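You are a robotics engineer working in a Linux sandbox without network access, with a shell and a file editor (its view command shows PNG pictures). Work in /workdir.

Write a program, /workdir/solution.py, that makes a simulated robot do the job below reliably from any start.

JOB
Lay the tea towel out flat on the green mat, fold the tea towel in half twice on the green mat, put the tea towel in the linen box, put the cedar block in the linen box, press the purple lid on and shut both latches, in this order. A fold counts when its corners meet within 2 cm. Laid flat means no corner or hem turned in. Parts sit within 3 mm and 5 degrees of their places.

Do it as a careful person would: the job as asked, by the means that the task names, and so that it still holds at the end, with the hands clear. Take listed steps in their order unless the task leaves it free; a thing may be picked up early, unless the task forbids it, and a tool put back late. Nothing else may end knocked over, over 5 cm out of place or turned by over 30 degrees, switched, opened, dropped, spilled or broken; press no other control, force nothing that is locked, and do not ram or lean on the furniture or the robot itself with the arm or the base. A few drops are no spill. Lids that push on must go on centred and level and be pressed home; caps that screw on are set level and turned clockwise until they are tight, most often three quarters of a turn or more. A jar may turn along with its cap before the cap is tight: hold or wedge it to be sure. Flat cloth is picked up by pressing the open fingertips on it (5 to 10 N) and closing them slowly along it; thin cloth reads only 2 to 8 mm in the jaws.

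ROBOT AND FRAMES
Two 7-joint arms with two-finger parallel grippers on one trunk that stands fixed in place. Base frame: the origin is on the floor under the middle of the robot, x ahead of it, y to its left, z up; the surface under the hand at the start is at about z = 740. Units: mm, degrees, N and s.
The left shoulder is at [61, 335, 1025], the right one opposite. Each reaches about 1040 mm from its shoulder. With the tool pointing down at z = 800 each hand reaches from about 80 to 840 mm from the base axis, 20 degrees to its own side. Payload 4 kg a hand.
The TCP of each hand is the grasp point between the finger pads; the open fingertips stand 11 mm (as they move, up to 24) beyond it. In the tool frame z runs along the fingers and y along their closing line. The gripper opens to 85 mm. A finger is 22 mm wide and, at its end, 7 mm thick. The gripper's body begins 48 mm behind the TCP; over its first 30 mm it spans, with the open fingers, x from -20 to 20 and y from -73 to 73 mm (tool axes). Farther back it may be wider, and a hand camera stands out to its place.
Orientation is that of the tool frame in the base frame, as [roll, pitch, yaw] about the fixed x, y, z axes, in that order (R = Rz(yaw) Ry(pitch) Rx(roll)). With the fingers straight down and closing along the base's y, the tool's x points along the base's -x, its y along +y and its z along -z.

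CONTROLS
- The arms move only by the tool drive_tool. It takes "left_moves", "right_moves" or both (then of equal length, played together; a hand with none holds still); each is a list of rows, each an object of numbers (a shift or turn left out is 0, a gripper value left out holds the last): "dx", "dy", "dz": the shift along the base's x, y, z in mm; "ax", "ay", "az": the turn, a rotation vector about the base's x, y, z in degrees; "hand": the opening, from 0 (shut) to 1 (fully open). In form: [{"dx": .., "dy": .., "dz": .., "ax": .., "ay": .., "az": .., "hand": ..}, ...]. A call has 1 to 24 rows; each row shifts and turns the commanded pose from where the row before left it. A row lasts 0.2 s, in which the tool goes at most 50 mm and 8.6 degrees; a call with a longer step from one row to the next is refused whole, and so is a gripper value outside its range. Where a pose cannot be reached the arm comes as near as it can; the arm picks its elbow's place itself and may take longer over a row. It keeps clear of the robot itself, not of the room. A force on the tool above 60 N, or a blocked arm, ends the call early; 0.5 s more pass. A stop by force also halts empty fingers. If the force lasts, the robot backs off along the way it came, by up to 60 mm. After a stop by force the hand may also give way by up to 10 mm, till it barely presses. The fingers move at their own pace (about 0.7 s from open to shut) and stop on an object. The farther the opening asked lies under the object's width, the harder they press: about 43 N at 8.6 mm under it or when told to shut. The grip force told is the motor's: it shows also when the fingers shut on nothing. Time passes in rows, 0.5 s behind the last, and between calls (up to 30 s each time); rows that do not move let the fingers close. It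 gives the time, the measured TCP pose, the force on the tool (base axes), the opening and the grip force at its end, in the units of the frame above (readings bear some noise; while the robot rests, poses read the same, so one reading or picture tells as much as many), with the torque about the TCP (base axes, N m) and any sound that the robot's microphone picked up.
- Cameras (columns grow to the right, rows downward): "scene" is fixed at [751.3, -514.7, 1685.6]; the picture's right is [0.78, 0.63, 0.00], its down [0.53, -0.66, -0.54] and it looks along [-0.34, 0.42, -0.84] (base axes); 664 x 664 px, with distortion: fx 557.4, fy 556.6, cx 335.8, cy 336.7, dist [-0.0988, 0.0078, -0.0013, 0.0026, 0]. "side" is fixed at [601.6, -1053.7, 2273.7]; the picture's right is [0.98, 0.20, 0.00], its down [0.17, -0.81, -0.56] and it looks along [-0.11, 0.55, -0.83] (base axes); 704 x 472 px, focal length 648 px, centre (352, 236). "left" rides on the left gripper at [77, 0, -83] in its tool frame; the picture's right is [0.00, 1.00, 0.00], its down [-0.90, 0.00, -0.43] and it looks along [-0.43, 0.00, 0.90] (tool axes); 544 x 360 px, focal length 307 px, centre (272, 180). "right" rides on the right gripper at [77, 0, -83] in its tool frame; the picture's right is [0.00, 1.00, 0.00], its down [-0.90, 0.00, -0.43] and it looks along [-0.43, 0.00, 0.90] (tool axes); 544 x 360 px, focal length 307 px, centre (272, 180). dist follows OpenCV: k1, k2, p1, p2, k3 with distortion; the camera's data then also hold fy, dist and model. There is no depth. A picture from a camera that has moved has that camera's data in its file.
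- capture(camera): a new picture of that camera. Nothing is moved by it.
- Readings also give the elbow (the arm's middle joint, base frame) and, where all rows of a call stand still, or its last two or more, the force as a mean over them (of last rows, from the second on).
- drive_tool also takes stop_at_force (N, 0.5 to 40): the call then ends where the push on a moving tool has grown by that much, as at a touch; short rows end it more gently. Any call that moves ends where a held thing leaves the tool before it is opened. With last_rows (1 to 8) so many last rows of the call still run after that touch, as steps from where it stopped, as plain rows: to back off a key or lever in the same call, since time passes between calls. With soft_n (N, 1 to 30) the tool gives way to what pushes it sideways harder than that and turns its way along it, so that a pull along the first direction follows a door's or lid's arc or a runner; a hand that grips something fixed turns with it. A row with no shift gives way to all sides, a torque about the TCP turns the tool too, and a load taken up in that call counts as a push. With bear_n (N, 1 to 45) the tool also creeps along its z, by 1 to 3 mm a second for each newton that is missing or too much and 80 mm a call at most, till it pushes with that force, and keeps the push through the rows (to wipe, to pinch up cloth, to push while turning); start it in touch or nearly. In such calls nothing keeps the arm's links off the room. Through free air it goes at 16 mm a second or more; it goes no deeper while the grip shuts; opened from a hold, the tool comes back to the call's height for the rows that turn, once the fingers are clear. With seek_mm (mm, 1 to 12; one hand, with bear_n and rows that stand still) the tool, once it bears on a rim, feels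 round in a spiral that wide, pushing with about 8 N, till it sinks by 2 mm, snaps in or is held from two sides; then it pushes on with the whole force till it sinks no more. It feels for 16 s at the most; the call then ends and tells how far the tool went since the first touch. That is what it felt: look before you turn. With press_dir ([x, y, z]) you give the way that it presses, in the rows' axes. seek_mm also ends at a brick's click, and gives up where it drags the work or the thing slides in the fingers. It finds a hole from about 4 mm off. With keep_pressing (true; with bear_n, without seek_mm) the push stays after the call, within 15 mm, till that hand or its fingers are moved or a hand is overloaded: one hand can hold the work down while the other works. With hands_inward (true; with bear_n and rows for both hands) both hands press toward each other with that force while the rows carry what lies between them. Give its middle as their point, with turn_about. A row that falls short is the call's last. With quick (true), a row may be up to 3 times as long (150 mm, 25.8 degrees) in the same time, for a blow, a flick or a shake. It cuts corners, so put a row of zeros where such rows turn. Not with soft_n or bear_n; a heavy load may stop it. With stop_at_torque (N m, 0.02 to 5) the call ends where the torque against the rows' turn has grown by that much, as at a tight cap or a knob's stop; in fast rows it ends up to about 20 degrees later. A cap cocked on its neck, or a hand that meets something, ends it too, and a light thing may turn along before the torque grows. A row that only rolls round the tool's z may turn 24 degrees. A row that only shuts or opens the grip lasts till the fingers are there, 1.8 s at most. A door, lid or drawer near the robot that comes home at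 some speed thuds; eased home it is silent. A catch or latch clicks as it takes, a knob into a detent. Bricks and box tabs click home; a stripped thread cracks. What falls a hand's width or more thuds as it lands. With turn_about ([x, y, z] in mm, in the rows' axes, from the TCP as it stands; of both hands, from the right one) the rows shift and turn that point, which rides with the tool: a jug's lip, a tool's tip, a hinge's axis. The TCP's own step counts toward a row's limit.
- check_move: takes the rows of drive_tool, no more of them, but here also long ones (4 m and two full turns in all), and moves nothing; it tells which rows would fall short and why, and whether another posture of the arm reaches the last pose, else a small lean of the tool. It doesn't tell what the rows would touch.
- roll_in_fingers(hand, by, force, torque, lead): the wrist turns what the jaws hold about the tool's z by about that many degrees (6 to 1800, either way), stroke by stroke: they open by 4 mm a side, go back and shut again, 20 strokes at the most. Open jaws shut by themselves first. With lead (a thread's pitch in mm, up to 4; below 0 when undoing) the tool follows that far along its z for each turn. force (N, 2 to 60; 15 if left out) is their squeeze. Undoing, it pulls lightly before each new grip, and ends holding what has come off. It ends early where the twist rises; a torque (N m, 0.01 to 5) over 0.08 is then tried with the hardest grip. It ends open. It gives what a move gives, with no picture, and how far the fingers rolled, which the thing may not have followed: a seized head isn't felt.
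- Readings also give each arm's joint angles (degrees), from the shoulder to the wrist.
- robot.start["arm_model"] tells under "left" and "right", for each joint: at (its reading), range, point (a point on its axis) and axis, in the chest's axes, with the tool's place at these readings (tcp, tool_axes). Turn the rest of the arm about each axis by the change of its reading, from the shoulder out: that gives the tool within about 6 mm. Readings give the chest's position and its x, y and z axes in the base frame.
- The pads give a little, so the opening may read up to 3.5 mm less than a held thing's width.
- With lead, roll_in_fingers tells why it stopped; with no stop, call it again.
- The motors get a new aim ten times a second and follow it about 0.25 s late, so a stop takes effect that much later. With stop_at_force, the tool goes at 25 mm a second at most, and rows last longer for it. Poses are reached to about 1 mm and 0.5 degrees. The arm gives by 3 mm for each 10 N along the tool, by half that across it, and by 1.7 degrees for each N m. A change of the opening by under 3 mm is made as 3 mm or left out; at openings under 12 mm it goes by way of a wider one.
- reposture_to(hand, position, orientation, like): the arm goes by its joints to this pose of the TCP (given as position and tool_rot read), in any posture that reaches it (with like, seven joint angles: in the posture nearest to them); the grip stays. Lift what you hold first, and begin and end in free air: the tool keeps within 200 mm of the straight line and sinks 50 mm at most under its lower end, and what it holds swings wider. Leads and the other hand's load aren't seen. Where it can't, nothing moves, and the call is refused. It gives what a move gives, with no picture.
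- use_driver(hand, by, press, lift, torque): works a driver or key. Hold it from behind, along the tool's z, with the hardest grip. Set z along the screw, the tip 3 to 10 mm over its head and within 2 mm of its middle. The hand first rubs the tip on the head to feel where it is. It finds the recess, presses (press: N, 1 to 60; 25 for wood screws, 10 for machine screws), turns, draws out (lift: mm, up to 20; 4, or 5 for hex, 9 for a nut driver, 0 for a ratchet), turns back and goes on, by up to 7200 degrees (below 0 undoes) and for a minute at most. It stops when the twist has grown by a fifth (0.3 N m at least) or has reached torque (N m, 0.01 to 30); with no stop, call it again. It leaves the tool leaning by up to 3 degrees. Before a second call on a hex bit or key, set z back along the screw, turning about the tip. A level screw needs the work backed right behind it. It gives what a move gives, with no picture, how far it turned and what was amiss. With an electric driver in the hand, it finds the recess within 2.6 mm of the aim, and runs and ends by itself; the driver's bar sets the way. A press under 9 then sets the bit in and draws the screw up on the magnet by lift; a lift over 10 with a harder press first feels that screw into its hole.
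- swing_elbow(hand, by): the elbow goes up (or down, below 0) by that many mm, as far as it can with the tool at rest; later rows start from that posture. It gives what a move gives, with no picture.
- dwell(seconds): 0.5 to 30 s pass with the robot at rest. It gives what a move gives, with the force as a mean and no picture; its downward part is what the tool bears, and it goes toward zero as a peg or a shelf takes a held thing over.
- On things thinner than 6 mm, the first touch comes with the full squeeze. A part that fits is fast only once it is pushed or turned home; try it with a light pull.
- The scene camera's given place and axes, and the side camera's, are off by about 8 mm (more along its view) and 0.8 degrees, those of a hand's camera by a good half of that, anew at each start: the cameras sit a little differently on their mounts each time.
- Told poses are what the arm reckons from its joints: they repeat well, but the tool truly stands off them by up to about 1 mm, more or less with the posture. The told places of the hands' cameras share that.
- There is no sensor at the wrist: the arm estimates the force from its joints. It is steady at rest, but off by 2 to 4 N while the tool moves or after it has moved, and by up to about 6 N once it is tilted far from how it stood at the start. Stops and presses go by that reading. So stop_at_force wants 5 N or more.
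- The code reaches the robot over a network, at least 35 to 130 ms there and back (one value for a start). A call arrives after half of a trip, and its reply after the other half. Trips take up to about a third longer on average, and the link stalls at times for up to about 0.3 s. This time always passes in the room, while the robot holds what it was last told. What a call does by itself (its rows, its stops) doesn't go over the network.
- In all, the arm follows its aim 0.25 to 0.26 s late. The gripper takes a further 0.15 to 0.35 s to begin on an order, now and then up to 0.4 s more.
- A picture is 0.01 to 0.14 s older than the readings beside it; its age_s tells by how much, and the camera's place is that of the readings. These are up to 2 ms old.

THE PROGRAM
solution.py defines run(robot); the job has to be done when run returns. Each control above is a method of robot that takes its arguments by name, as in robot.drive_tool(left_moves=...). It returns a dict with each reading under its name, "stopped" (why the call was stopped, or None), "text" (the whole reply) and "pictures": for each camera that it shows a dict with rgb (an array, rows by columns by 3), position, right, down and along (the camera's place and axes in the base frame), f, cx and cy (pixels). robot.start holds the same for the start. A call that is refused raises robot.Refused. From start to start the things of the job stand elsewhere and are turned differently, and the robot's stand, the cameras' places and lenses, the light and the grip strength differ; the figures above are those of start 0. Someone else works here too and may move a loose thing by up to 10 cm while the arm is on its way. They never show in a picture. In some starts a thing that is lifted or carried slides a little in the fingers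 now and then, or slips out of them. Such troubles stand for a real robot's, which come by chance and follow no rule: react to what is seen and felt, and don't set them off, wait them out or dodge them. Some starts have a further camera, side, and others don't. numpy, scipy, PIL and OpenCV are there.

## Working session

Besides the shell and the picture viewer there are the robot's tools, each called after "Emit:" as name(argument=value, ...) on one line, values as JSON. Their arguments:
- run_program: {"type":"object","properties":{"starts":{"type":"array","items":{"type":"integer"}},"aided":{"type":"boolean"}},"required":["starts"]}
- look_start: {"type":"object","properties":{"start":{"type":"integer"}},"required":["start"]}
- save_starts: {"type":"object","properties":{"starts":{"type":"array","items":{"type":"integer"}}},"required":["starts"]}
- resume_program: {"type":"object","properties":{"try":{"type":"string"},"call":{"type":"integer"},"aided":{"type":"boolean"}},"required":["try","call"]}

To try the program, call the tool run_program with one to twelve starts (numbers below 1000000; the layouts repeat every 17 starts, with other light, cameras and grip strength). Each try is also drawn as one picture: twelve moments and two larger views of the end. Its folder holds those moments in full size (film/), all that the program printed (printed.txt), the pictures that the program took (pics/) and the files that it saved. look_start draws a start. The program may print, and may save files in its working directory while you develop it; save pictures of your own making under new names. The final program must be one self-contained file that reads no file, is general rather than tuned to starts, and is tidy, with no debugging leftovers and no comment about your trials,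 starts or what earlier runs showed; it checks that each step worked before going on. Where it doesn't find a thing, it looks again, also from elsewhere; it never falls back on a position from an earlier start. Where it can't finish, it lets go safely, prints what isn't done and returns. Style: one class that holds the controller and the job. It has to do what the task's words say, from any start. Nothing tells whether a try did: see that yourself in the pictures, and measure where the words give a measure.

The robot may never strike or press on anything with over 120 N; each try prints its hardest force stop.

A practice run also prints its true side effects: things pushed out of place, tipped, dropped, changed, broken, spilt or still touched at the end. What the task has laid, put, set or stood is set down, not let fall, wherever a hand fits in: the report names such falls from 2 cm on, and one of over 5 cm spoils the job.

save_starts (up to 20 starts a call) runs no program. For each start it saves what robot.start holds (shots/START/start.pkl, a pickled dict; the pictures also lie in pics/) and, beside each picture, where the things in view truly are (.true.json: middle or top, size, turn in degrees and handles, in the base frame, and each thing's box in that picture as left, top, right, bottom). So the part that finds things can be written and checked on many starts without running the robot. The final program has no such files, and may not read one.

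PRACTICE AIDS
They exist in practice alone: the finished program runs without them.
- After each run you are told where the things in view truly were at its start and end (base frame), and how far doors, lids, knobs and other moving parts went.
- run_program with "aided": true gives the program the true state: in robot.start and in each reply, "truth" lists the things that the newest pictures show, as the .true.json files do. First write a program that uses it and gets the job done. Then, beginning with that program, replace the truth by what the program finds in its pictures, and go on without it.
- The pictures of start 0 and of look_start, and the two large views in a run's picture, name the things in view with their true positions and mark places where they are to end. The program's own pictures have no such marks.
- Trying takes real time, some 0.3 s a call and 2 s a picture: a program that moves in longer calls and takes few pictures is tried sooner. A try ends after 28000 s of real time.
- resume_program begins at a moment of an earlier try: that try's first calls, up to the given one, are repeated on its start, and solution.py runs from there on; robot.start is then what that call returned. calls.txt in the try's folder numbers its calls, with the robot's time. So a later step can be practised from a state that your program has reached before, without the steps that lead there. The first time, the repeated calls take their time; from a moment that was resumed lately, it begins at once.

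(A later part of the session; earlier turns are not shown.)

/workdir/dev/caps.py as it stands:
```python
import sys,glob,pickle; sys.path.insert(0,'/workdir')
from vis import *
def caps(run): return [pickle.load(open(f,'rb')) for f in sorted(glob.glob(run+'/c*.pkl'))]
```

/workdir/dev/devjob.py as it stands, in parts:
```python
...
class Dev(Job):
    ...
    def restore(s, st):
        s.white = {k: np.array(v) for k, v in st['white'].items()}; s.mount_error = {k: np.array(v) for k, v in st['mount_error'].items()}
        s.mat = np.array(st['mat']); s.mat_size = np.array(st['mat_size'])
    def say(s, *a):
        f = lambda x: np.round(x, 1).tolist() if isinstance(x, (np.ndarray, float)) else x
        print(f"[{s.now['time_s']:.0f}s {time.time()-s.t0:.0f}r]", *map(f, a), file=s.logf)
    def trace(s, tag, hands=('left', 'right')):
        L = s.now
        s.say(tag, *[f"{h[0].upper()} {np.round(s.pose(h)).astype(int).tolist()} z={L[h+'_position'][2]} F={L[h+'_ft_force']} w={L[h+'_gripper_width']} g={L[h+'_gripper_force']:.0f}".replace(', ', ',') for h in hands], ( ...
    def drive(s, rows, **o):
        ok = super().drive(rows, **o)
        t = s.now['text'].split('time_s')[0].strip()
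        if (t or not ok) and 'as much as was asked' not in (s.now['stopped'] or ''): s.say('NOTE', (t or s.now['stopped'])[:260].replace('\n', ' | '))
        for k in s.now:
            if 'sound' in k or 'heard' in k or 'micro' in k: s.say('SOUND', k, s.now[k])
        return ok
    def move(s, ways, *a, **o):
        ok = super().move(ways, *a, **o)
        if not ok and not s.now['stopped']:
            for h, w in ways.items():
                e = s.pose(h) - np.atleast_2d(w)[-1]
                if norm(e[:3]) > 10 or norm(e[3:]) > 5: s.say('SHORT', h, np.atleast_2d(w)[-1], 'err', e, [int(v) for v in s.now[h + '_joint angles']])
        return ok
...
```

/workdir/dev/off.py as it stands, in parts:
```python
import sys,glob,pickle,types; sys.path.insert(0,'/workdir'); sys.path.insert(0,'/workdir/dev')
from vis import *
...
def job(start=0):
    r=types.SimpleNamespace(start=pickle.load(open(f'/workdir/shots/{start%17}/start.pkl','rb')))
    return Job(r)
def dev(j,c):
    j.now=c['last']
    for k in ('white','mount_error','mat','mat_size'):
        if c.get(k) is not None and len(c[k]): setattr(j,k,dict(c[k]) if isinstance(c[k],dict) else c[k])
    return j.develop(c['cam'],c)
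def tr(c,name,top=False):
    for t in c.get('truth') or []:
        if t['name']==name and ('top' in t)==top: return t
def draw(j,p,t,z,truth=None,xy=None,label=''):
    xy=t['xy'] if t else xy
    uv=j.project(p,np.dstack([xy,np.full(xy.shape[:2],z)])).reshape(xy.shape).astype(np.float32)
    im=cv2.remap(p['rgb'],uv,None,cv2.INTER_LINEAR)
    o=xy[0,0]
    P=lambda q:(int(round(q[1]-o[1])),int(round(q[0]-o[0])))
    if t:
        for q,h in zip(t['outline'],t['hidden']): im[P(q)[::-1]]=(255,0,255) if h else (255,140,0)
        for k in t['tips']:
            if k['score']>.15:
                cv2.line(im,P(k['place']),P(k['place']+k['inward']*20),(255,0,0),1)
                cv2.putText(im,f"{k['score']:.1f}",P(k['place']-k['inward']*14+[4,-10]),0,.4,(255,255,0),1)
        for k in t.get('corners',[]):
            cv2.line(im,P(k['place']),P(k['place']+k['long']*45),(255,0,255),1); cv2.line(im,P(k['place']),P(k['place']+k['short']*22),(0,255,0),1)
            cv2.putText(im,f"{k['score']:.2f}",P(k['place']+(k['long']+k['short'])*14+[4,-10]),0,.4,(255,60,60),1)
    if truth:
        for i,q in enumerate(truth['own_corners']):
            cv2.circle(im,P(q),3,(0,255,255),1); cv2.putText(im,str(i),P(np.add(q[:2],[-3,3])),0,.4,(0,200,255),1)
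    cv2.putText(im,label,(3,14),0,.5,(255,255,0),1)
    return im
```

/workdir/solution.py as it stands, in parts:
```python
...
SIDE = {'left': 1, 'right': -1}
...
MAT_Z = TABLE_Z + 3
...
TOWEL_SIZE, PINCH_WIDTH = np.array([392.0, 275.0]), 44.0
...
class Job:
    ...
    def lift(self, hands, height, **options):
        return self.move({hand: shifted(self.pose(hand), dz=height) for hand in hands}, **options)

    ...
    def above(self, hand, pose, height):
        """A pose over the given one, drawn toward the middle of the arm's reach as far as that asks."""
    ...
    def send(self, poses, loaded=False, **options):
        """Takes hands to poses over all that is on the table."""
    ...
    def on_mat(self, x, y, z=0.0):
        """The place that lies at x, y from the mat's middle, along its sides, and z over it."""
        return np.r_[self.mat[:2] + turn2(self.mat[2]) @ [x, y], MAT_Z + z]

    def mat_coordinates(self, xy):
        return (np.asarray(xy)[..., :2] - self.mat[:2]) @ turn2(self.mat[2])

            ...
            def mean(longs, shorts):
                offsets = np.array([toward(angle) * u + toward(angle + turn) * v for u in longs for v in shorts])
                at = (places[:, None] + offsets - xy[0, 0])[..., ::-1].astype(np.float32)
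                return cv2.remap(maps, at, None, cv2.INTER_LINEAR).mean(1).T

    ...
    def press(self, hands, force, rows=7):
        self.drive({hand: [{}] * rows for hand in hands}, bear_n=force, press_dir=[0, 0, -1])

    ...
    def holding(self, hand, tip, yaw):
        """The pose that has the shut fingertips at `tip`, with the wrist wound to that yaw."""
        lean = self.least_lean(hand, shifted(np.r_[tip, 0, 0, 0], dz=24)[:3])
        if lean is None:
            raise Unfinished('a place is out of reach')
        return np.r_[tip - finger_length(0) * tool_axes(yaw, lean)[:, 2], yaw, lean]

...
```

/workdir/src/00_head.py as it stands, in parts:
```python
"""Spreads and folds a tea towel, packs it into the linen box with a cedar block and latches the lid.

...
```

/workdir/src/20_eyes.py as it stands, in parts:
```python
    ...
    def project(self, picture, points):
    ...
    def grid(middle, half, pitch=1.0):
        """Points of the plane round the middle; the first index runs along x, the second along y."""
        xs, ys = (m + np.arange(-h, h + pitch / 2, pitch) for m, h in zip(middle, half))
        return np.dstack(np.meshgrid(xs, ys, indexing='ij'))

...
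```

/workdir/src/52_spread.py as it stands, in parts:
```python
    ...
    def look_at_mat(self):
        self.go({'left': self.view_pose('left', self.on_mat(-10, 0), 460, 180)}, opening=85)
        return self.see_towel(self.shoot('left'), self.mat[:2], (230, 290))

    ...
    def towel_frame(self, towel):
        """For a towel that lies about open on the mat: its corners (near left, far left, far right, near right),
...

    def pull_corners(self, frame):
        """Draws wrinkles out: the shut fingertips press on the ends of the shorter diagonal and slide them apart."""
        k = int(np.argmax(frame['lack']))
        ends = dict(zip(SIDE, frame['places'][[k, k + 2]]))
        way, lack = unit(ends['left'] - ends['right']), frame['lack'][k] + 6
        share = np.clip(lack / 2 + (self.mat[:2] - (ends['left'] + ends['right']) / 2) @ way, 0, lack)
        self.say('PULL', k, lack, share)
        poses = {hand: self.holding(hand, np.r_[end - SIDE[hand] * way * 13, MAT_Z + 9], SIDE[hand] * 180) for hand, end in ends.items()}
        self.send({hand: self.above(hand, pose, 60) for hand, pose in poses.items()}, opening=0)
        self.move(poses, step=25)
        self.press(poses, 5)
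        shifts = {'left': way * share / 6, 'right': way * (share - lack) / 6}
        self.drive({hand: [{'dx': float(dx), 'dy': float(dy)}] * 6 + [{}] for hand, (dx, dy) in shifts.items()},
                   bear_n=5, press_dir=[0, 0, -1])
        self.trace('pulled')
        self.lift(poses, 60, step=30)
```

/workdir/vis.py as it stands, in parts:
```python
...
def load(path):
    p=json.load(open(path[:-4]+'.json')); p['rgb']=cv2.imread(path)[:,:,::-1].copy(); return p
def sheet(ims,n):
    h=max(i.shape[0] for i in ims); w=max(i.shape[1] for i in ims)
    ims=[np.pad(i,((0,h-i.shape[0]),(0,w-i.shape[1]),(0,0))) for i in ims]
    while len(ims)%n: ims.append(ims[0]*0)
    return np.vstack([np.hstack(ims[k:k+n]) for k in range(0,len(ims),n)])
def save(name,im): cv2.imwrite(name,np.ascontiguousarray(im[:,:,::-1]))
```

View /workdir/v/a.png

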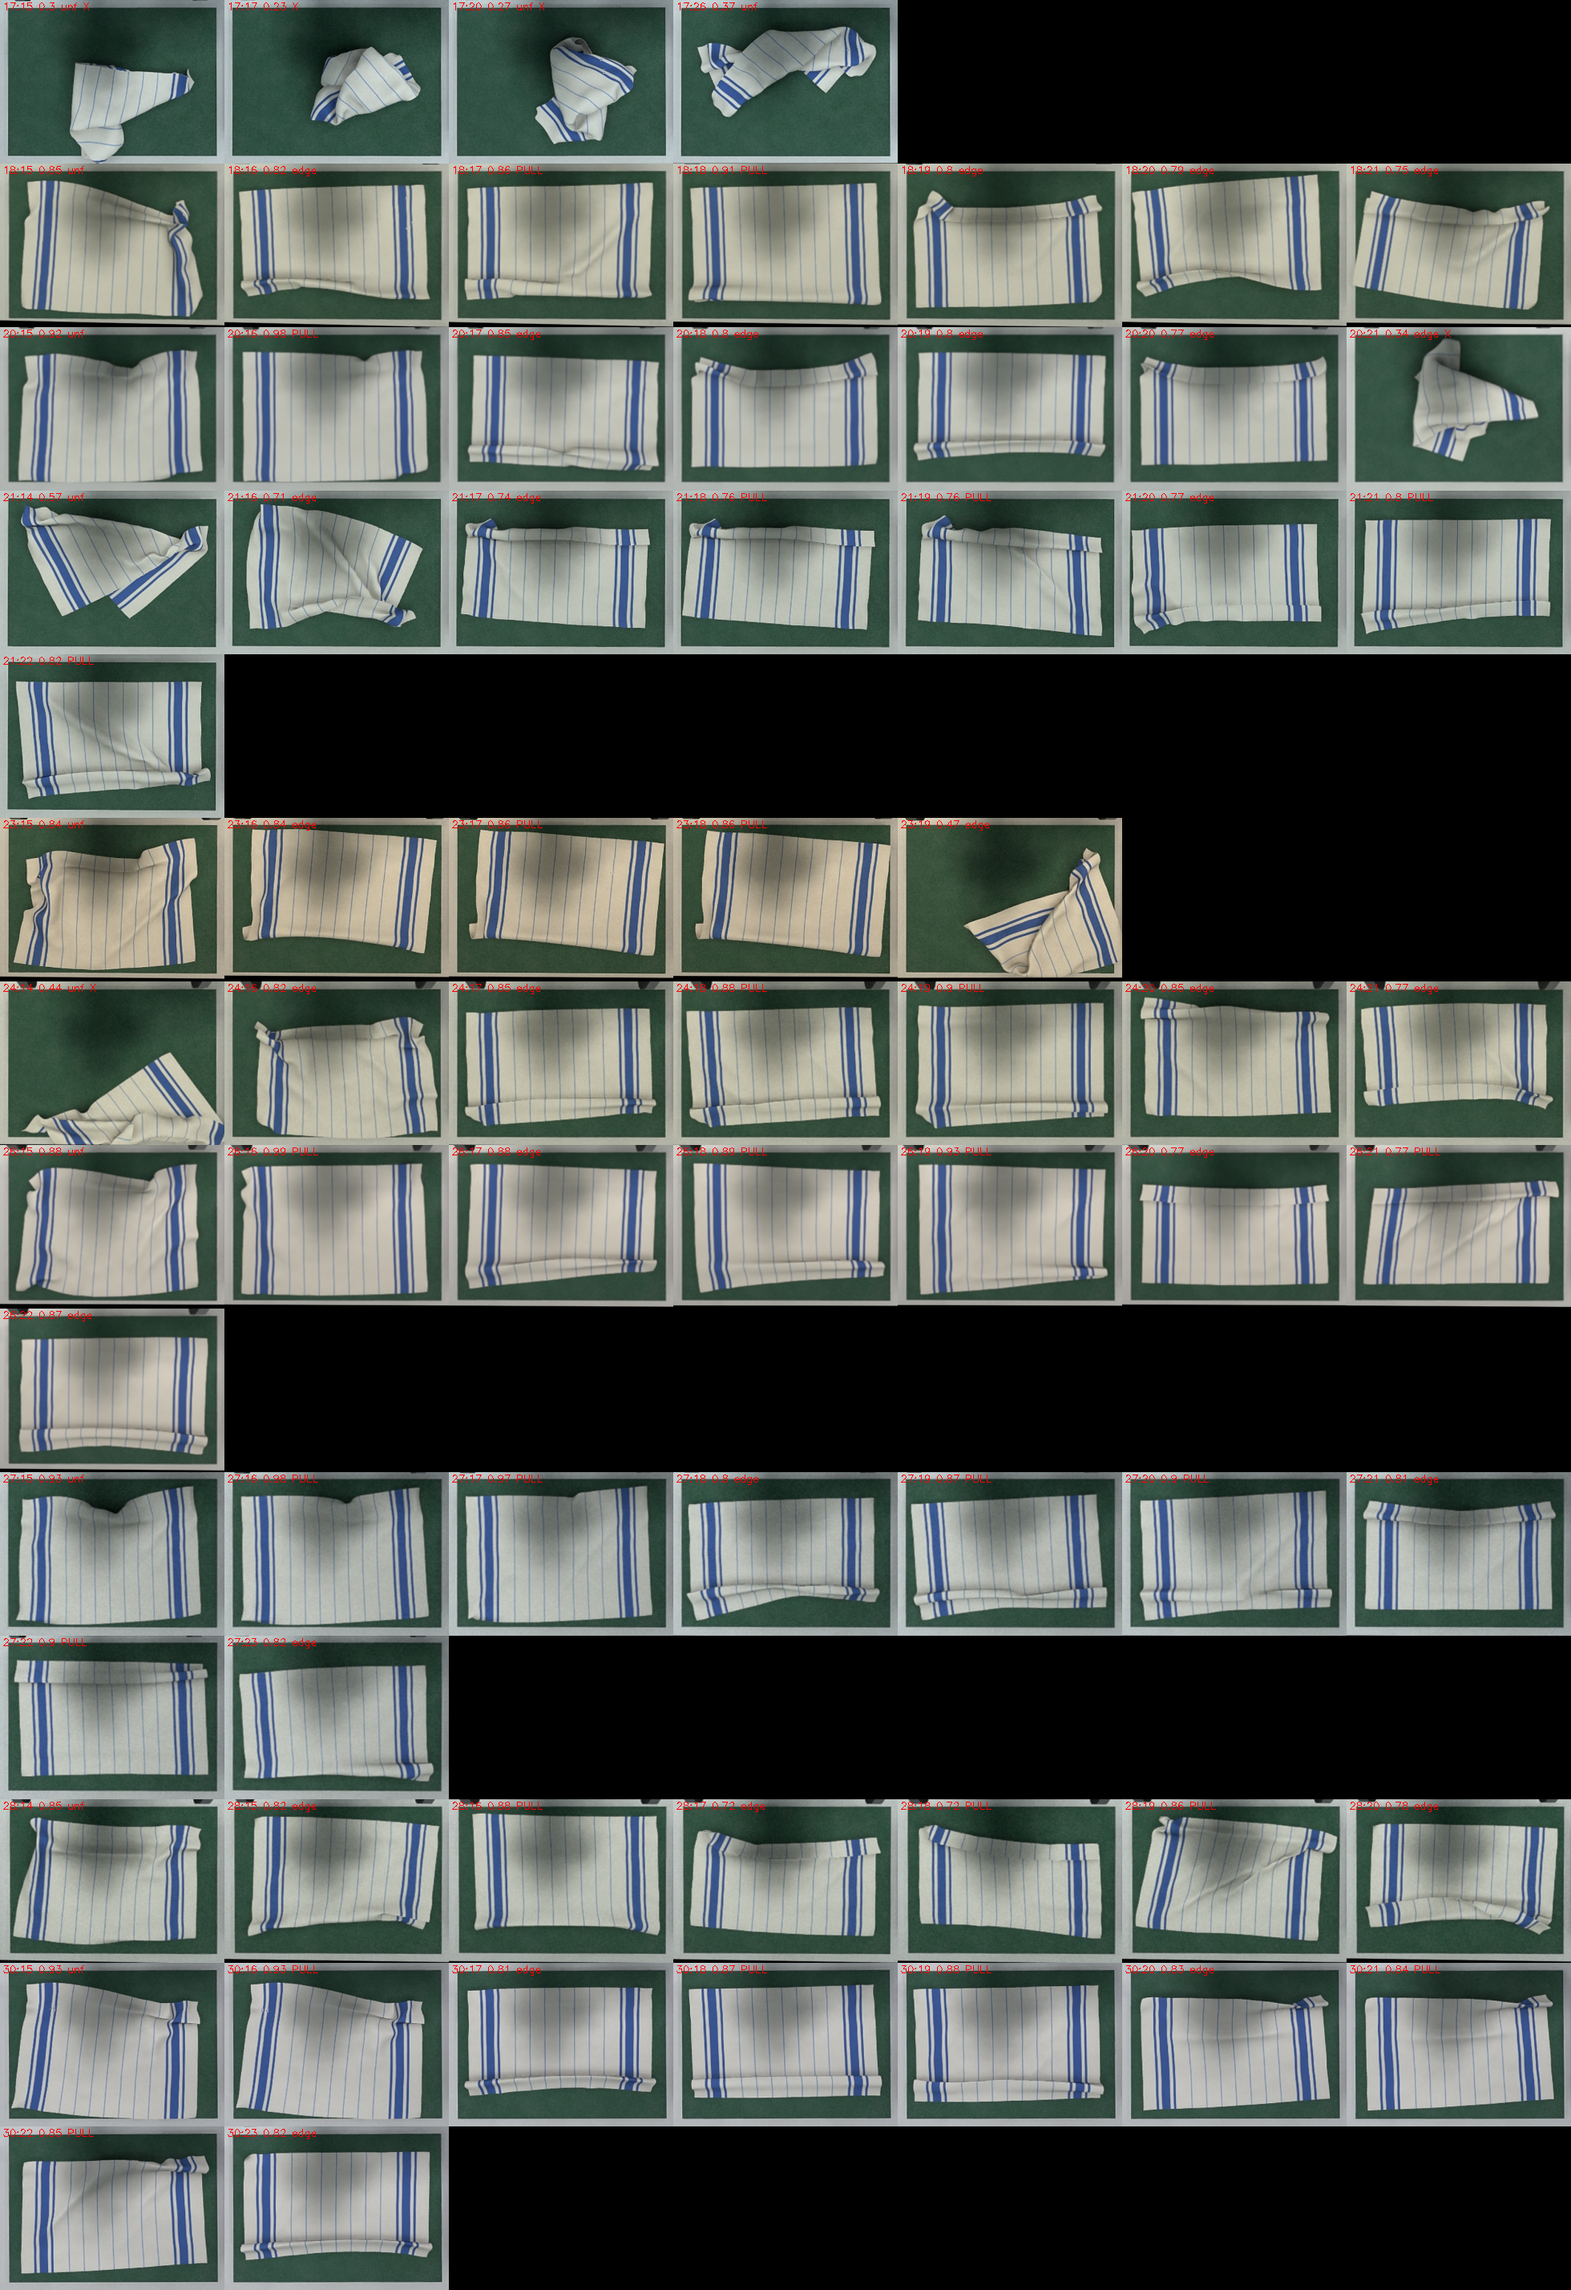

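```bash
cd /workdir && grep -E "pinched|taut|pulled|PULL|frame|slid|NOTE" runs/040_start30/log.txt | cut -c1-190 | sed -n 4,22p; python3 - <<'EOF'
import sys; sys.path.insert(0,'dev')
from off import *
ims=[]
for s,n in ((30,17),(30,18),(26,17),(26,22),(27,18),(27,21)):
    c=caps(f'runs/040_start{s}')[n-1]; j=job(s); p=dev(j,c); T=tr(c,'tea towel')
    xy=j.grid(j.mat[:2]+[0,0],(175,240),0.8)
    uv=j.project(p,np.dstack([xy,np.full(xy.shape[:2],745)])).reshape(xy.shape).astype(np.float32)
    im=cv2.remap(p['rgb'],uv,None,cv2.INTER_CUBIC); im=np.clip(im*(200/np.percentile(im,90)),0,255).astype(np.uint8)
    for q in T['own_corners']: cv2.circle(im,(int((q[1]-xy[0,0,1])/.8),int((q[0]-xy[0,0,0])/.8)),4,(255,0,0),1)
    cv2.putText(im,f"{s}:{n} top {T['top_z']} z {[int(q[2]) for q in T['own_corners']]}",(3,14),0,.5,(255,0,0),1); ims.append(im)
save('v/a.png',sheet(ims,3))
EOF
```

```text
[116s 271r] pinched R [349,-46,769,-222,1,0] z=768.9 F=[3.4,4.0,7.0] w=5.6 g=5 
[123s 291r] taut L [539,132,1084,181,0,0] z=1084.5 F=[-1.1,1.0,0.4] w=2.4 g=30 R [540,-170,1085,-180,0,0] z=1085.1 F=[1.3,1.4,-0.4] w=2.4 g=31 in row 4 (right hand): the force
[134s 327r] slid L [263,131,765,180,0,0] z=764.7 F=[2.5,1.1,3.4] w=46.1 g=0 R [267,-172,766,-180,1,0] z=766.0 F=[2.7,1.5,5.6] w=46.1 g=0 
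[139s 336r] frame [[299.0, 165.0], [546.0, 161.0], [523.0, -233.0], [262.0, -204.0]] dent 10.1 bare [2.4, 2.0, 3.3, 4.4] lack [21.5, 16.4]
[139s 336r] PULL 0 27.5 27.5
[159s 369r] pulled L [292,178,767,180,0,0] z=767.0 F=[0.8,0.2,1.8] w=0.0 g=24 R [517,-222,771,-180,0,0] z=770.9 F=[0.2,1.2,4.5] w=0.0 g=24 
[163s 377r] frame [[299.0, 165.0], [550.0, 160.0], [523.0, -233.0], [262.0, -204.0]] dent 9.6 bare [2.4, 0.0, 3.5, 4.3] lack [21.9, 14.5]
[176s 398r] pinched L [511,153,769,83,0,0] z=768.7 F=[-0.6,0.7,5.0] w=2.4 g=31 R [490,-215,769,-100,0,0] z=768.7 F=[-0.2,-0.1,7.3] w=2.4 g=31 
[183s 420r] taut L [240,169,1040,91,0,0] z=1040.4 F=[-0.4,-3.0,0.7] w=2.4 g=31 R [241,-210,1039,-90,0,0] z=1039.0 F=[0.1,2.9,-0.2] w=2.4 g=30 
[195s 460r] slid L [489,172,767,90,0,0] z=766.6 F=[-3.3,-1.2,5.4] w=46.4 g=2 R [490,-210,766,-89,0,0] z=766.1 F=[-2.9,0.6,4.3] w=46.7 g=2 
[200s 468r] frame [[270.0, 176.0], [495.0, 172.0], [503.0, -215.0], [276.0, -221.0]] dent 16.6 bare [3.8, 2.5, 3.0, 4.2] lack [23.4, 29.1]
[200s 468r] PULL 1 35.1 24.0
[211s 488r] pulled L [501,181,768,180,0,0] z=768.3 F=[-0.8,-2.7,5.0] w=0.0 g=24 R [278,-219,768,-180,0,0] z=768.3 F=[0.1,2.7,4.3] w=0.0 g=23 
[216s 498r] frame [[262.0, 169.0], [500.0, 182.0], [507.0, -213.0], [272.0, -227.0]] dent 2.4 bare [3.8, 3.9, 3.4, 4.3] lack [24.9, 10.6]
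[216s 498r] PULL 0 30.9 14.2
[227s 515r] pulled L [262,170,768,180,0,0] z=768.5 F=[0.0,-1.3,2.3] w=0.0 g=19 R [510,-214,768,-180,0,0] z=768.4 F=[-0.6,4.2,4.8] w=0.0 g=25 
[231s 524r] frame [[264.0, 170.0], [504.0, 178.0], [512.0, -223.0], [273.0, -227.0]] dent 4.1 bare [3.7, 2.2, 4.2, 4.3] lack [13.7, 12.6]
[244s 559r] pinched L [301,157,769,88,0,0] z=768.6 F=[-2.3,-1.0,3.9] w=2.4 g=30 R [309,-211,769,-84,0,0] z=768.6 F=[0.0,3.1,5.7] w=2.4 g=30 
[251s 590r] taut L [539,166,1040,90,0,0] z=1039.6 F=[-0.8,-1.7,1.5] w=2.4 g=31 R [540,-203,1039,-90,0,0] z=1038.7 F=[0.6,1.8,-1.4] w=2.4 g=31 in row 4 (right hand): the force
```

View /workdir/v/a.png

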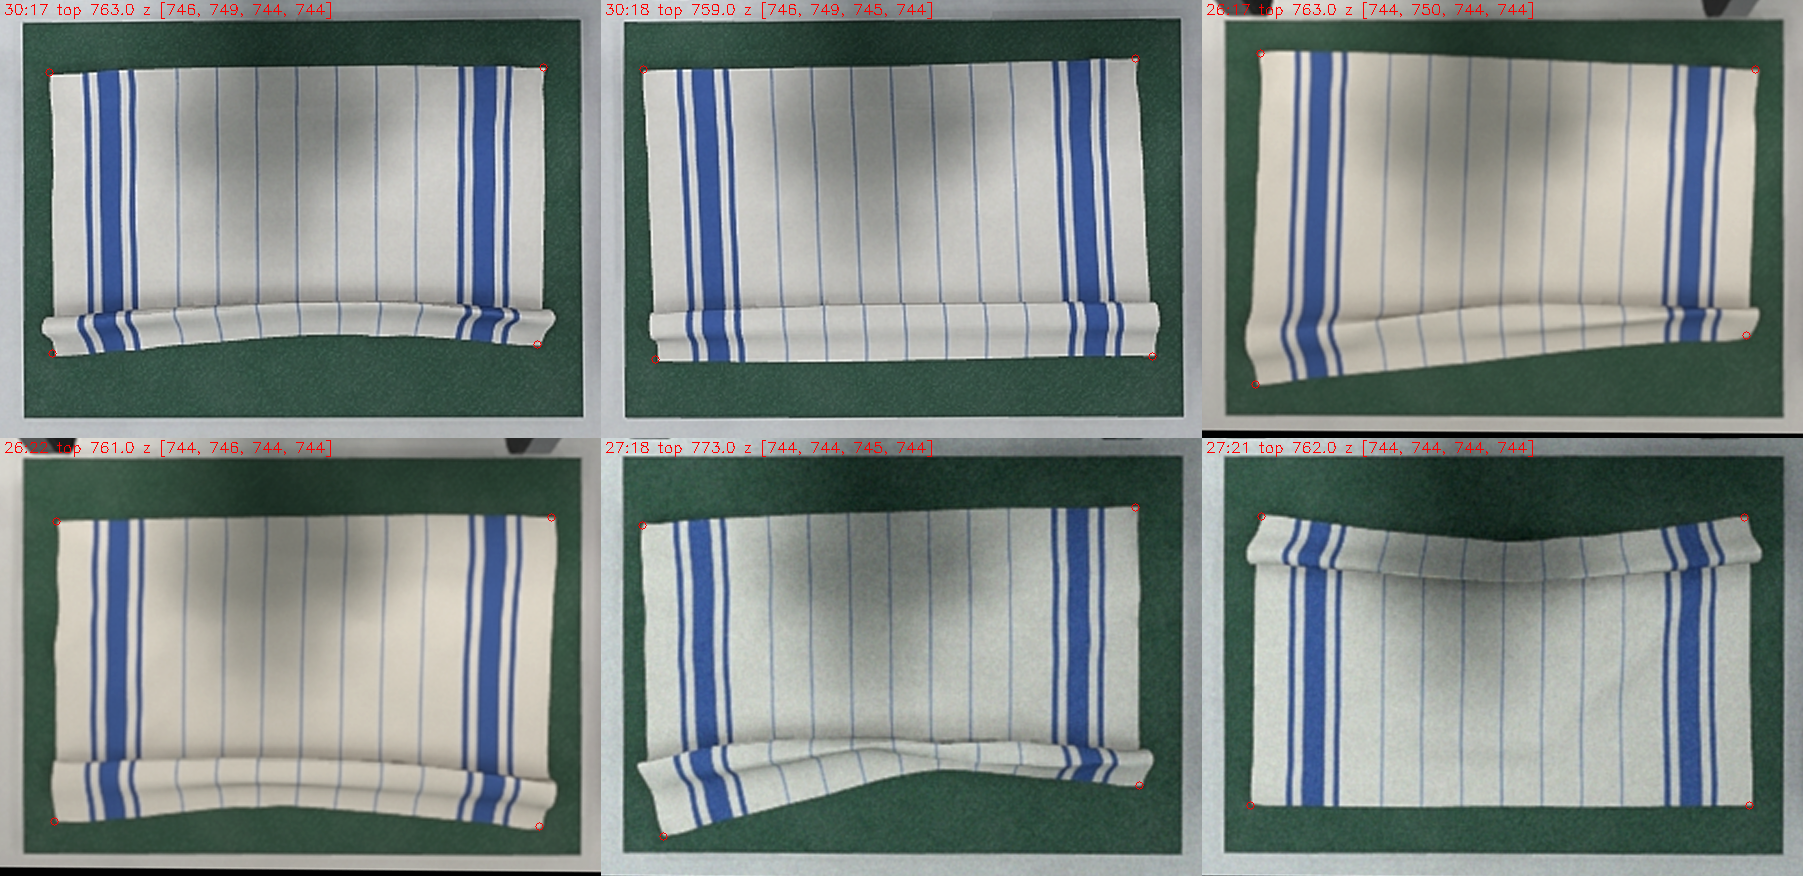

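```bash
cd /workdir && head -5 runs/040_start30/calls.txt | cut -c1-200; cat > dev/mkst.py <<'EOF'
import sys; sys.path.insert(0,'/workdir/dev')
from off import *
# usage: mkst.py 040_start30:17 ...  -> dev/st.py (calibration by time) and the call numbers
out={}
for a in sys.argv[1:]:
    r,n=a.split(':'); c=pickle.load(open(f'runs/{r}/c{int(n):03d}.pkl','rb'))
    calls=[l for l in open(f'runs/{r}/calls.txt') if 'capture' in l]
    f=lambda v:np.round(v,3).tolist()
    out[float(c['last']['time_s'])]=dict(white={k:f(v) for k,v in c['white'].items()},mount_error={k:f(v) for k,v in c['mount_error'].items()},mat=f(c['mat']),mat_size=f(c['mat_size']),name=a)
    print(a,c['last']['time_s'],calls[int(n)-1][:60].strip())
open('dev/st.py','w').write('STS='+repr(out)+'\n')
EOF
python3 dev/mkst.py 040_start30:17 040_start26:20 040_start27:18 040_start21:17
cat > mk.sh <<'EOF'
#!/bin/sh
cd /workdir; cat src/[0-8]*.py dev/devjob.py dev/st.py dev/$1.py > solution.py; python3 -m py_compile solution.py; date
EOF
python3 - <<'EOF'
p='dev/devjob.py'; s=open(p).read()
s=s.replace("    def say(s, *a):","""    def resume(s):
        st = STS[min(STS, key=lambda t: abs(t - s.now['time_s']))]; s.restore(st); s.say('resumed', st['name']); return st['name']
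    def say(s, *a):""",1); open(p,'w').write(s)
p='src/52_spread.py'; s=open(p).read()
a=s.index("    def pull_corners")
s=s[:a]+'''    def pull_corners(self, frame):
        """Draws wrinkles out: the shut fingertips press on both corners of the long edge that falls shorter
        of its place, and slide them there."""
        places = self.mat_coordinates(frame['places'])
        pair = [1, 2] if places[:, 0].mean() < 0 else [0, 3]
        way = 1 if 1 in pair else -1
        middle = np.clip(np.sort(places[:, 1])[[0, -1]].mean(), -15, 15)
        poses, shifts = {}, {}
        for (hand, side), k in zip(SIDE.items(), pair):
            corner = frame['corners'][k]
            goal = self.on_mat(way * (TOWEL_SIZE[1] / 2 + 8), middle + side * (TOWEL_SIZE[0] / 2 + 3))[:2]
            spot = corner['place'] + corner['short'] * 6 + corner['long'] * 13
            poses[hand] = self.holding(hand, np.r_[spot, MAT_Z + 9], side * 90)
            shifts[hand] = goal - corner['place']
        self.say('PULL', pair, *shifts.values())
        self.send({hand: self.above(hand, pose, 60) for hand, pose in poses.items()}, opening=0)
        self.move(poses, step=25)
        self.press(poses, 5)
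        self.trace('pressed')
        count = math.ceil(max(map(norm, shifts.values())) / 8)
        self.drive({hand: [{'dx': float(dx) / count, 'dy': float(dy) / count}] * count + [{}] for hand, (dx, dy) in shifts.items()},
                   bear_n=5, press_dir=[0, 0, -1])
        self.trace('pulled')
        self.lift(poses, 60, step=30)
'''
open(p,'w').write(s)
EOF
cat > dev/e44.py <<'EOF'
def run(robot):
    s = Dev(robot); s.resume()
    try:
        for k in range(3):
            t = s.look_at_mat(); f = t and s.towel_frame(t)
            if not f or k == 2: break
            s.pull_corners(f)
    except Exception:
        import traceback; s.say(traceback.format_exc()[-600:])
EOF
./mk.sh e44
```

```text
1 1.4 s drive_tool
2 9.6 s reposture_to
3 14.0 s drive_tool
4 14.1 s capture
5 14.2 s capture
040_start30:17 200.5 91 200.6 s capture
040_start26:20 285.7 120 285.8 s capture
040_start27:18 217.9 96 218.0 s capture
040_start21:17 240.9 99 241.0 s capture
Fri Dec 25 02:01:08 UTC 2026
```

Emit:
resume_program(try="040_start30", call=91, aided=true)

```text
start 30: the program ran to its end; ended at 236 s after 16 calls; force stops 0; side effects: none; picture: runs/041_start30/film.png
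truly, at the start (base frame, mm): tea towel middle [646.0, -45.0, 760.0], its own corners [[657.0, 72.0, 742.0], [591.0, -55.0, 741.0], [674.0, -171.0, 741.0], [701.0, 29.0, 741.0]], 25% lying open; green mat top [390.0, -20.0, 743.0], turned -90.0 degrees; linen box top [425.0, -368.0, 744.0], turned -180.0 degrees; cedar block middle [726.0, 128.0, 749.0], turned -56.0 degrees; linen box lid middle [390.0, 338.0, 749.0], turned -180.0 degrees; pawn middle [395.0, 727.0, 760.0], turned -83.0 degrees; die middle [452.0, 727.0, 751.0], turned -85.0 degrees; dice shaker middle [515.0, 727.0, 760.0], turned -87.0 degrees; counter tub middle [452.0, 783.0, 757.0], turned -92.0 degrees; pawn middle [395.0, 783.0, 760.0], turned -97.0 degrees; linen box middle [425.0, -368.0, 775.0], turned -180.0 degrees; card pack middle [512.0, 815.0, 761.0], turned -94.0 degrees; linen box left latch middle [589.0, -368.0, 784.0], turned to 118.0 degrees (shut 0.0, open 120.0); counter tub middle [452.0, 839.0, 757.0], turned -93.0 degrees; linen box right latch middle [262.0, -368.0, 784.0], turned to 118.0 degrees (shut 0.0, open 120.0); wooden insert middle [635.0, 795.0, 759.0], turned -91.0 degrees
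truly, at the end (base frame, mm): tea towel middle [382.0, -29.0, 745.0], its own corners [[248.0, 171.0, 746.0], [245.0, -222.0, 747.0], [523.0, -226.0, 747.0], [491.0, 170.0, 744.0]], 95% lying open; green mat top [390.0, -20.0, 743.0], turned -90.0 degrees; linen box top [424.0, -370.0, 744.0], turned 179.0 degrees; cedar block middle [726.0, 128.0, 749.0], turned -56.0 degrees; linen box lid middle [390.0, 338.0, 749.0], turned -180.0 degrees; linen box middle [424.0, -370.0, 775.0], turned 179.0 degrees; linen box right latch middle [261.0, -368.0, 784.0], turned to 118.1 degrees (shut 0.0, open 120.0); linen box left latch middle [588.0, -372.0, 784.0], turned to 118.1 degrees (shut 0.0, open 120.0); yellow t-shirt middle [725.0, -634.0, 776.0], its own corners (two of the hem, then the upper outer ends) [[656.0, -636.0, 745.0], [713.0, -634.0, 745.0], [753.0, -731.0, 745.0], [665.0, -556.0, 750.0]], the middle of its top edge [832.0, -649.0, 746.0], 21% lying open
truly, parts that move: linen box left latch turns from 0 (shut) to 120 (open) degrees: 118 at the start, 118 to 118.1 on the way, 118.1 at the end; linen box right latch turns from 0 (shut) to 120 (open) degrees: 118 at the start, 118 to 118.1 on the way, 118.1 at the end
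```

Emit:
resume_program(try="040_start26", call=120, aided=true)

```text
start 26: the program ran to its end; ended at 321 s after 16 calls; force stops 0; side effects: none; picture: runs/042_start26/film.png
truly, at the start (base frame, mm): tea towel middle [688.0, -49.0, 761.0], its own corners [[744.0, 52.0, 742.0], [634.0, -41.0, 741.0], [675.0, -171.0, 741.0], [787.0, -7.0, 741.0]], 25% lying open; green mat top [390.0, -20.0, 743.0], turned -90.0 degrees; linen box top [425.0, -368.0, 744.0], turned -180.0 degrees; cedar block middle [697.0, 321.0, 749.0], turned -44.0 degrees; linen box lid middle [390.0, 338.0, 749.0], turned -180.0 degrees; linen box middle [425.0, -368.0, 775.0], turned -180.0 degrees; linen box right latch middle [262.0, -368.0, 784.0], turned to 118.0 degrees (shut 0.0, open 120.0); linen box left latch middle [589.0, -368.0, 784.0], turned to 118.0 degrees (shut 0.0, open 120.0); tennis ball middle [664.0, -299.0, 778.0], turned 114.0 degrees; ball dish middle [664.0, -299.0, 755.0], turned -66.0 degrees
truly, at the end (base frame, mm): tea towel middle [393.0, -19.0, 745.0], its own corners [[255.0, 177.0, 744.0], [255.0, -215.0, 746.0], [528.0, -218.0, 744.0], [530.0, 180.0, 744.0]], 97% lying open; green mat top [390.0, -20.0, 743.0], turned -90.0 degrees; linen box top [425.0, -368.0, 744.0], turned -180.0 degrees; cedar block middle [697.0, 321.0, 749.0], turned -44.0 degrees; linen box lid middle [390.0, 338.0, 749.0], turned -180.0 degrees; linen box middle [425.0, -368.0, 775.0], turned -180.0 degrees; linen box right latch middle [262.0, -368.0, 784.0], turned to 118.0 degrees (shut 0.0, open 120.0); linen box left latch middle [589.0, -368.0, 784.0], turned to 118.0 degrees (shut 0.0, open 120.0); yellow t-shirt middle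 [725.0, -634.0, 776.0], its own corners (two of the hem, then the upper outer ends) [[656.0, -636.0, 745.0], [713.0, -634.0, 745.0], [753.0, -731.0, 745.0], [665.0, -556.0, 750.0]], the middle of its top edge [832.0, -649.0, 746.0], 21% lying open
truly, parts that move: linen box right latch turns from 0 (shut) to 120 (open) degrees: 118 at the start, 118 to 118 on the way, 118 at the end; linen box left latch turns from 0 (shut) to 120 (open) degrees: 118 at the start, 118 to 118 on the way, 118 at the end
```

```bash
cd /workdir; ls -d runs/04[1-9]*; python3 dev/t_mat.py 04[12] 3 480; grep -hE "PULL|pressed|pulled|frame|Error" runs/04[12]*/log.txt | cut -c1-190
```

```text
runs/041_start30
runs/042_start26
[202s 3r] frame [[270.0, 176.0], [495.0, 172.0], [502.0, -216.0], [275.0, -221.0]] dent 16.1 bare [3.8, 2.5, 3.0, 4.3] lack [24.0, 28.9]
[202s 3r] PULL [1, 2] [39.6, 6.0] [34.9, -4.5]
[212s 24r] pressed L [486,160,770,90,0,0] z=770.2 F=[-0.6,1.2,3.1] w=0.0 g=25 R [494,-204,769,-90,0,0] z=769.0 F=[1.4,0.9,2.6] w=0.0 g=25 
[214s 34r] pulled L [524,166,767,90,0,0] z=766.8 F=[-4.1,1.6,5.7] w=0.0 g=25 R [527,-208,768,-90,0,0] z=768.3 F=[-4.1,0.5,4.9] w=0.0 g=25 
[219s 48r] frame [[271.0, 176.0], [491.0, 176.0], [534.0, -217.0], [275.0, -221.0]] dent 5.5 bare [3.6, 2.6, 4.1, 4.2] lack [6.7, 27.6]
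[219s 48r] PULL [0, 3] [-27.4, 0.6] [-29.6, -0.9]
[229s 63r] pressed L [276,162,768,90,0,0] z=768.5 F=[0.2,1.6,4.4] w=0.0 g=18 R [280,-208,768,-90,0,0] z=768.5 F=[2.7,0.6,3.3] w=0.0 g=24 
[230s 68r] pulled L [256,163,768,90,0,0] z=768.5 F=[2.1,0.6,4.3] w=0.0 g=18 R [263,-207,768,-90,0,0] z=768.4 F=[2.4,-0.8,5.5] w=0.0 g=23 
[236s 81r] frame [[248.0, 171.0], [495.0, 170.0], [525.0, -224.0], [247.0, -223.0]] dent 4.5 bare [4.0, 2.2, 4.2, 3.8] lack [-3.3, 14.1]
[287s 3r] frame [[299.0, 176.0], [512.0, 180.0], [510.0, -218.0], [298.0, -215.0]] dent 9.8 bare [3.2, 3.4, 3.6, 3.2] lack [31.9, 29.2]
[287s 3r] PULL [0, 3] [-54.3, 4.3] [-53.2, -2.2]
[296s 31r] pressed L [307,164,770,90,0,0] z=769.8 F=[0.3,0.0,5.4] w=0.0 g=21 R [306,-203,770,-90,0,0] z=769.9 F=[0.0,0.1,5.0] w=0.0 g=23 
[298s 44r] pulled L [261,168,768,90,0,0] z=768.1 F=[3.3,-0.3,7.6] w=0.0 g=22 R [262,-204,768,-90,0,0] z=768.2 F=[3.8,0.2,6.8] w=0.0 g=23 
[303s 55r] frame [[255.0, 185.0], [514.0, 179.0], [511.0, -217.0], [254.0, -214.0]] dent 16.5 bare [0.0, 3.2, 3.4, 3.3] lack [3.0, 7.2]
[303s 55r] PULL [1, 2] [21.7, 3.4] [24.3, 1.4]
[312s 73r] pressed L [508,167,768,90,0,0] z=768.2 F=[-1.6,0.4,5.4] w=0.0 g=23 R [505,-204,770,-90,0,0] z=769.8 F=[0.6,0.3,1.5] w=0.0 g=21 
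[314s 78r] pulled L [528,169,768,90,0,0] z=768.2 F=[-2.6,0.2,7.4] w=0.0 g=23 R [529,-202,768,-90,0,0] z=768.5 F=[-1.8,0.5,4.2] w=0.0 g=22 
[320s 89r] frame [[254.0, 183.0], [531.0, 182.0], [528.0, -216.0], [254.0, -214.0]] dent 16.0 bare [0.0, 3.5, 3.5, 3.3] lack [-4.9, -4.4]
```

View /workdir/v/a.png

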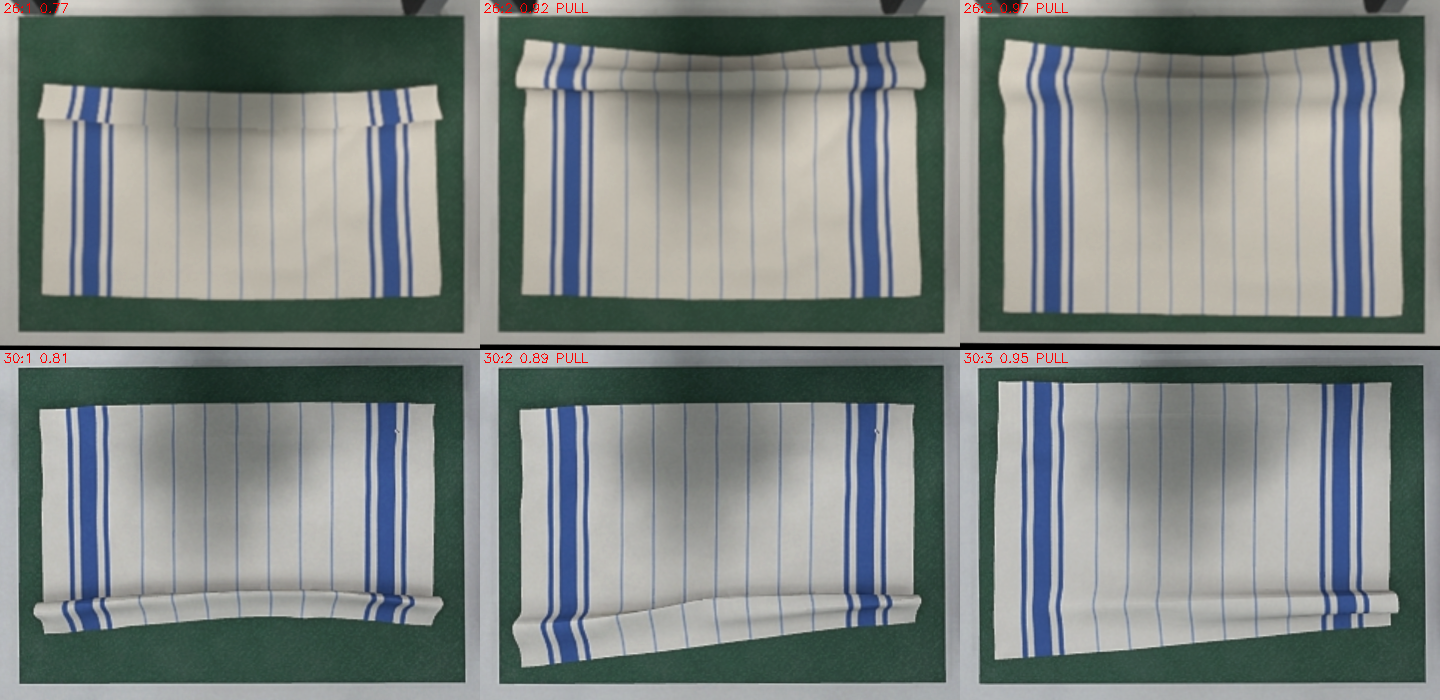

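```bash
cd /workdir
for s in 17 24; do grep -vE "calibrate|unw" runs/040_start$s/log.txt | cut -c1-185 | sed -n 4,18p; echo; done; grep -A9 "cap 20" runs/040_start20/log.txt | cut -c1-200; grep -A14 "cap 18" runs/040_start23/log.txt | cut -c1-200; python3 dev/sh.py 040_start[12][714] diagonal,look_beside 300 6 11,12,13
```

```text
[25s 36r] cap 10 left corner_again [[757,39,742],[650,-60,741],[682,-189,742],[801,-45,741]] 0.2 811.0
[25s 36r] corner [755.8, 39.4] 172.0 [755.3, 36.9] [726.7, 32.2, 766.3, 78.0, -4.2, -19.6]
[28s 42r] refused
[44s 81r] pinched L [727,31,767,78,-4,-20] z=767.4 F=[-0.3,2.8,7.5] w=4.0 g=4 
[54s 117r] train L [410,260,958,145,0,0] z=957.9 F=[-0.1,1.9,-0.9] w=2.3 g=24 R [370,-600,1030,-200,10,-8] z=1029.5 F=[-1.1,1.0,0.4] w=0.0 g=19 
[58s 132r] cap 11 right look_beside [[394,282,926],[386,74,744],[476,-76,744],[437,222,745]] 0.4 950.0
[84s 196r] pinched R [441,-58,769,-84,0,0] z=768.9 F=[-1.3,1.9,7.2] w=3.6 g=4 
[92s 219r] taut L [239,218,1057,145,0,0] z=1056.6 F=[0.1,-1.6,-1.2] w=2.3 g=24 R [240,-218,1057,-90,0,0] z=1056.9 F=[-0.1,4.8,0.5] w=2.3 g=24 in row 15 (right hand): the forc
[92s 222r] cap 12 scene diagonal [[223,240,1024],[214,-74,894],[248,-253,1025],[255,78,834]] 0.2 1049.0
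[103s 251r] cap 13 right look_beside [[505,236,760],[383,-66,756],[550,-222,744],[349,91,755]] 0.5 785.0
[103s 251r] ends [339.8, -65.0, 743.0] [([378.0, -81.0], True)]
[106s 259r] cap 14 right corner_again [[505,236,760],[383,-66,756],[550,-222,744],[349,91,755]] 0.5 785.0
[118s 287r] pinched R [399,-60,769,-198,1,0] z=769.1 F=[-1.2,-0.4,6.4] w=5.3 g=4 
[119s 291r] NOTE stopped in row 3 (right hand): the held thing left the tool; the commanded pose is now the measured one
[122s 299r] put down ['left']

[24s 33r] corner [666.7, 71.2] -150.0 [666.2, 70.7] [648.8, 46.8, 763.8, 120.0, -0.0, 0.0]
[33s 59r] pinched L [649,46,765,120,0,0] z=765.2 F=[0.0,-1.3,5.7] w=2.4 g=44 
[44s 100r] train L [411,260,957,145,0,0] z=957.1 F=[1.3,-0.7,2.0] w=2.4 g=44 R [370,-601,1030,-200,10,-8] z=1029.7 F=[0.2,-1.8,-1.6] w=0.0 g=33 
[49s 120r] cap 11 right look_beside [[396,272,933],[420,10,755],[426,-31,744],[403,273,754]] 0.2 951.0
[75s 208r] pinched R [407,-13,769,-111,0,1] z=768.9 F=[-3.9,2.9,9.2] w=4.8 g=8 
[84s 247r] taut L [240,218,1058,145,0,0] z=1057.7 F=[1.5,-4.0,0.5] w=2.4 g=44 R [240,-216,1058,-90,0,0] z=1057.6 F=[-0.1,2.3,-1.8] w=2.4 g=44 in row 21 (left hand): the force
[84s 249r] cap 12 scene diagonal [[225,229,1033],[264,-32,982],[257,-238,1034],[260,99,858]] 0.2 1067.0
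[96s 285r] cap 13 right look_beside [[510,226,768],[511,-15,744],[530,-210,755],[366,104,748]] 0.4 786.0
[96s 285r] ends [340.1, -65.8, 743.0] []
[96s 285r] put down ['left']
[104s 297r] cap 14 left look_at_mat [[525,248,756],[511,-15,744],[530,-210,755],[366,104,748]] 0.4 776.0
[104s 298r] edge [([365.0, 104.0], True), ([536.0, -211.0], False)] 1.0
[122s 313r] cap 15 left corner_again [[525,248,756],[511,-15,744],[530,-210,755],[366,104,748]] 0.4 776.0
[136s 349r] pinched L [391,86,768,216,0,0] z=768.3 F=[-0.9,-2.4,8.2] w=2.4 g=44 R [528,-188,768,-71,0,0] z=767.5 F=[-1.3,-0.7,7.3] w=11.2 g=44 
[144s 378r] taut L [540,141,1086,180,0,0] z=1085.8 F=[0.8,-4.0,2.1] w=2.4 g=44 R [538,-181,1086,-135,0,0] z=1085.8 F=[1.2,2.4,-2.0] w=11.5 g=43 in row 7 (right hand): the force

[327s 842r] cap 20 left look_at_mat [[279,167,754],[279,-207,747],[510,-218,747],[501,179,744]] 0.8 774.0
[327s 843r] frame [[278.0, 178.0], [503.0, 176.0], [510.0, -218.0], [280.0, -209.0]] dent 21.9 bare [0.0, 3.1, 3.7, 2.7] lack [19.9, 33.5]
[327s 843r] edge [([503.0, 176.0], 0.31), ([510.0, -218.0], 0.37)] -1.0
[345s 875r] pinched L [464,168,769,84,1,0] z=769.0 F=[0.9,-1.0,3.3] w=3.6 g=3 R [472,-206,769,-90,0,1] z=768.7 F=[-0.7,0.9,7.3] w=6.5 g=3 
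[346s 881r] NOTE stopped in row 3 (right hand): the held thing left the tool; the commanded pose is now the measured one
[349s 890r] put down ['left']
[366s 926r] cap 21 left look_at_mat [[459,-24,745],[322,-114,746],[503,-12,744],[390,138,744]] 0.3 792.0
[366s 927r] Traceback (most recent call last):
  File "solution.py", line 1355, in run
    s.find_mat(); s.calibrate(); s.spread_towel()
[253s 595r] cap 18 left look_at_mat [[275,203,748],[243,-188,745],[443,-212,746],[478,180,744]] 0.9 762.0
[253s 596r] frame [[273.0, 207.0], [515.0, 183.0], [474.0, -211.0], [242.0, -187.0]] dent 12.4 bare [0.0, 3.1, 3.4, 3.5] lack [15.2, 19.3]
[253s 596r] edge [([273.0, 207.0], 0.0), ([242.0, -187.0], 0.35)] 1.0
[290s 679r] pinched L [310,191,769,84,0,0] z=768.6 F=[-2.2,0.3,7.6] w=2.8 g=10 R [282,-180,770,-98,0,0] z=769.5 F=[2.3,-0.7,1.7] w=0.0 g=24 
[313s 738r] pinched R [288,-177,770,-98,0,0] z=769.9 F=[2.1,-1.1,1.2] w=0.9 g=0 
[319s 755r] taut L [542,170,1039,90,0,0] z=1038.7 F=[0.3,-1.5,0.1] w=2.8 g=10 R [540,-210,1040,-90,0,0] z=1039.8 F=[0.7,1.9,1.6] w=0.9 g=0 
[332s 793r] slid L [295,172,766,90,1,0] z=765.5 F=[3.9,-0.6,5.4] w=47.1 g=2 R [290,-210,764,-90,0,0] z=764.4 F=[0.6,-1.0,3.1] w=45.9 g=1 
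[336s 800r] cap 19 left look_at_mat [[280,144,744],[363,142,744],[446,-118,750],[515,234,741]] 0.5 783.0
[336s 801r] Traceback (most recent call last):
  File "solution.py", line 1355, in run
    s.find_mat(); s.calibrate(); s.spread_towel()
                                 ~~~~~~~~~~~~~~^^
  File "solution.py", line 704, in spread_towel
    raise Unfinished('the tea towel is not laid flat')
<run_path>.Unfinished: the tea towel is not laid flat
```

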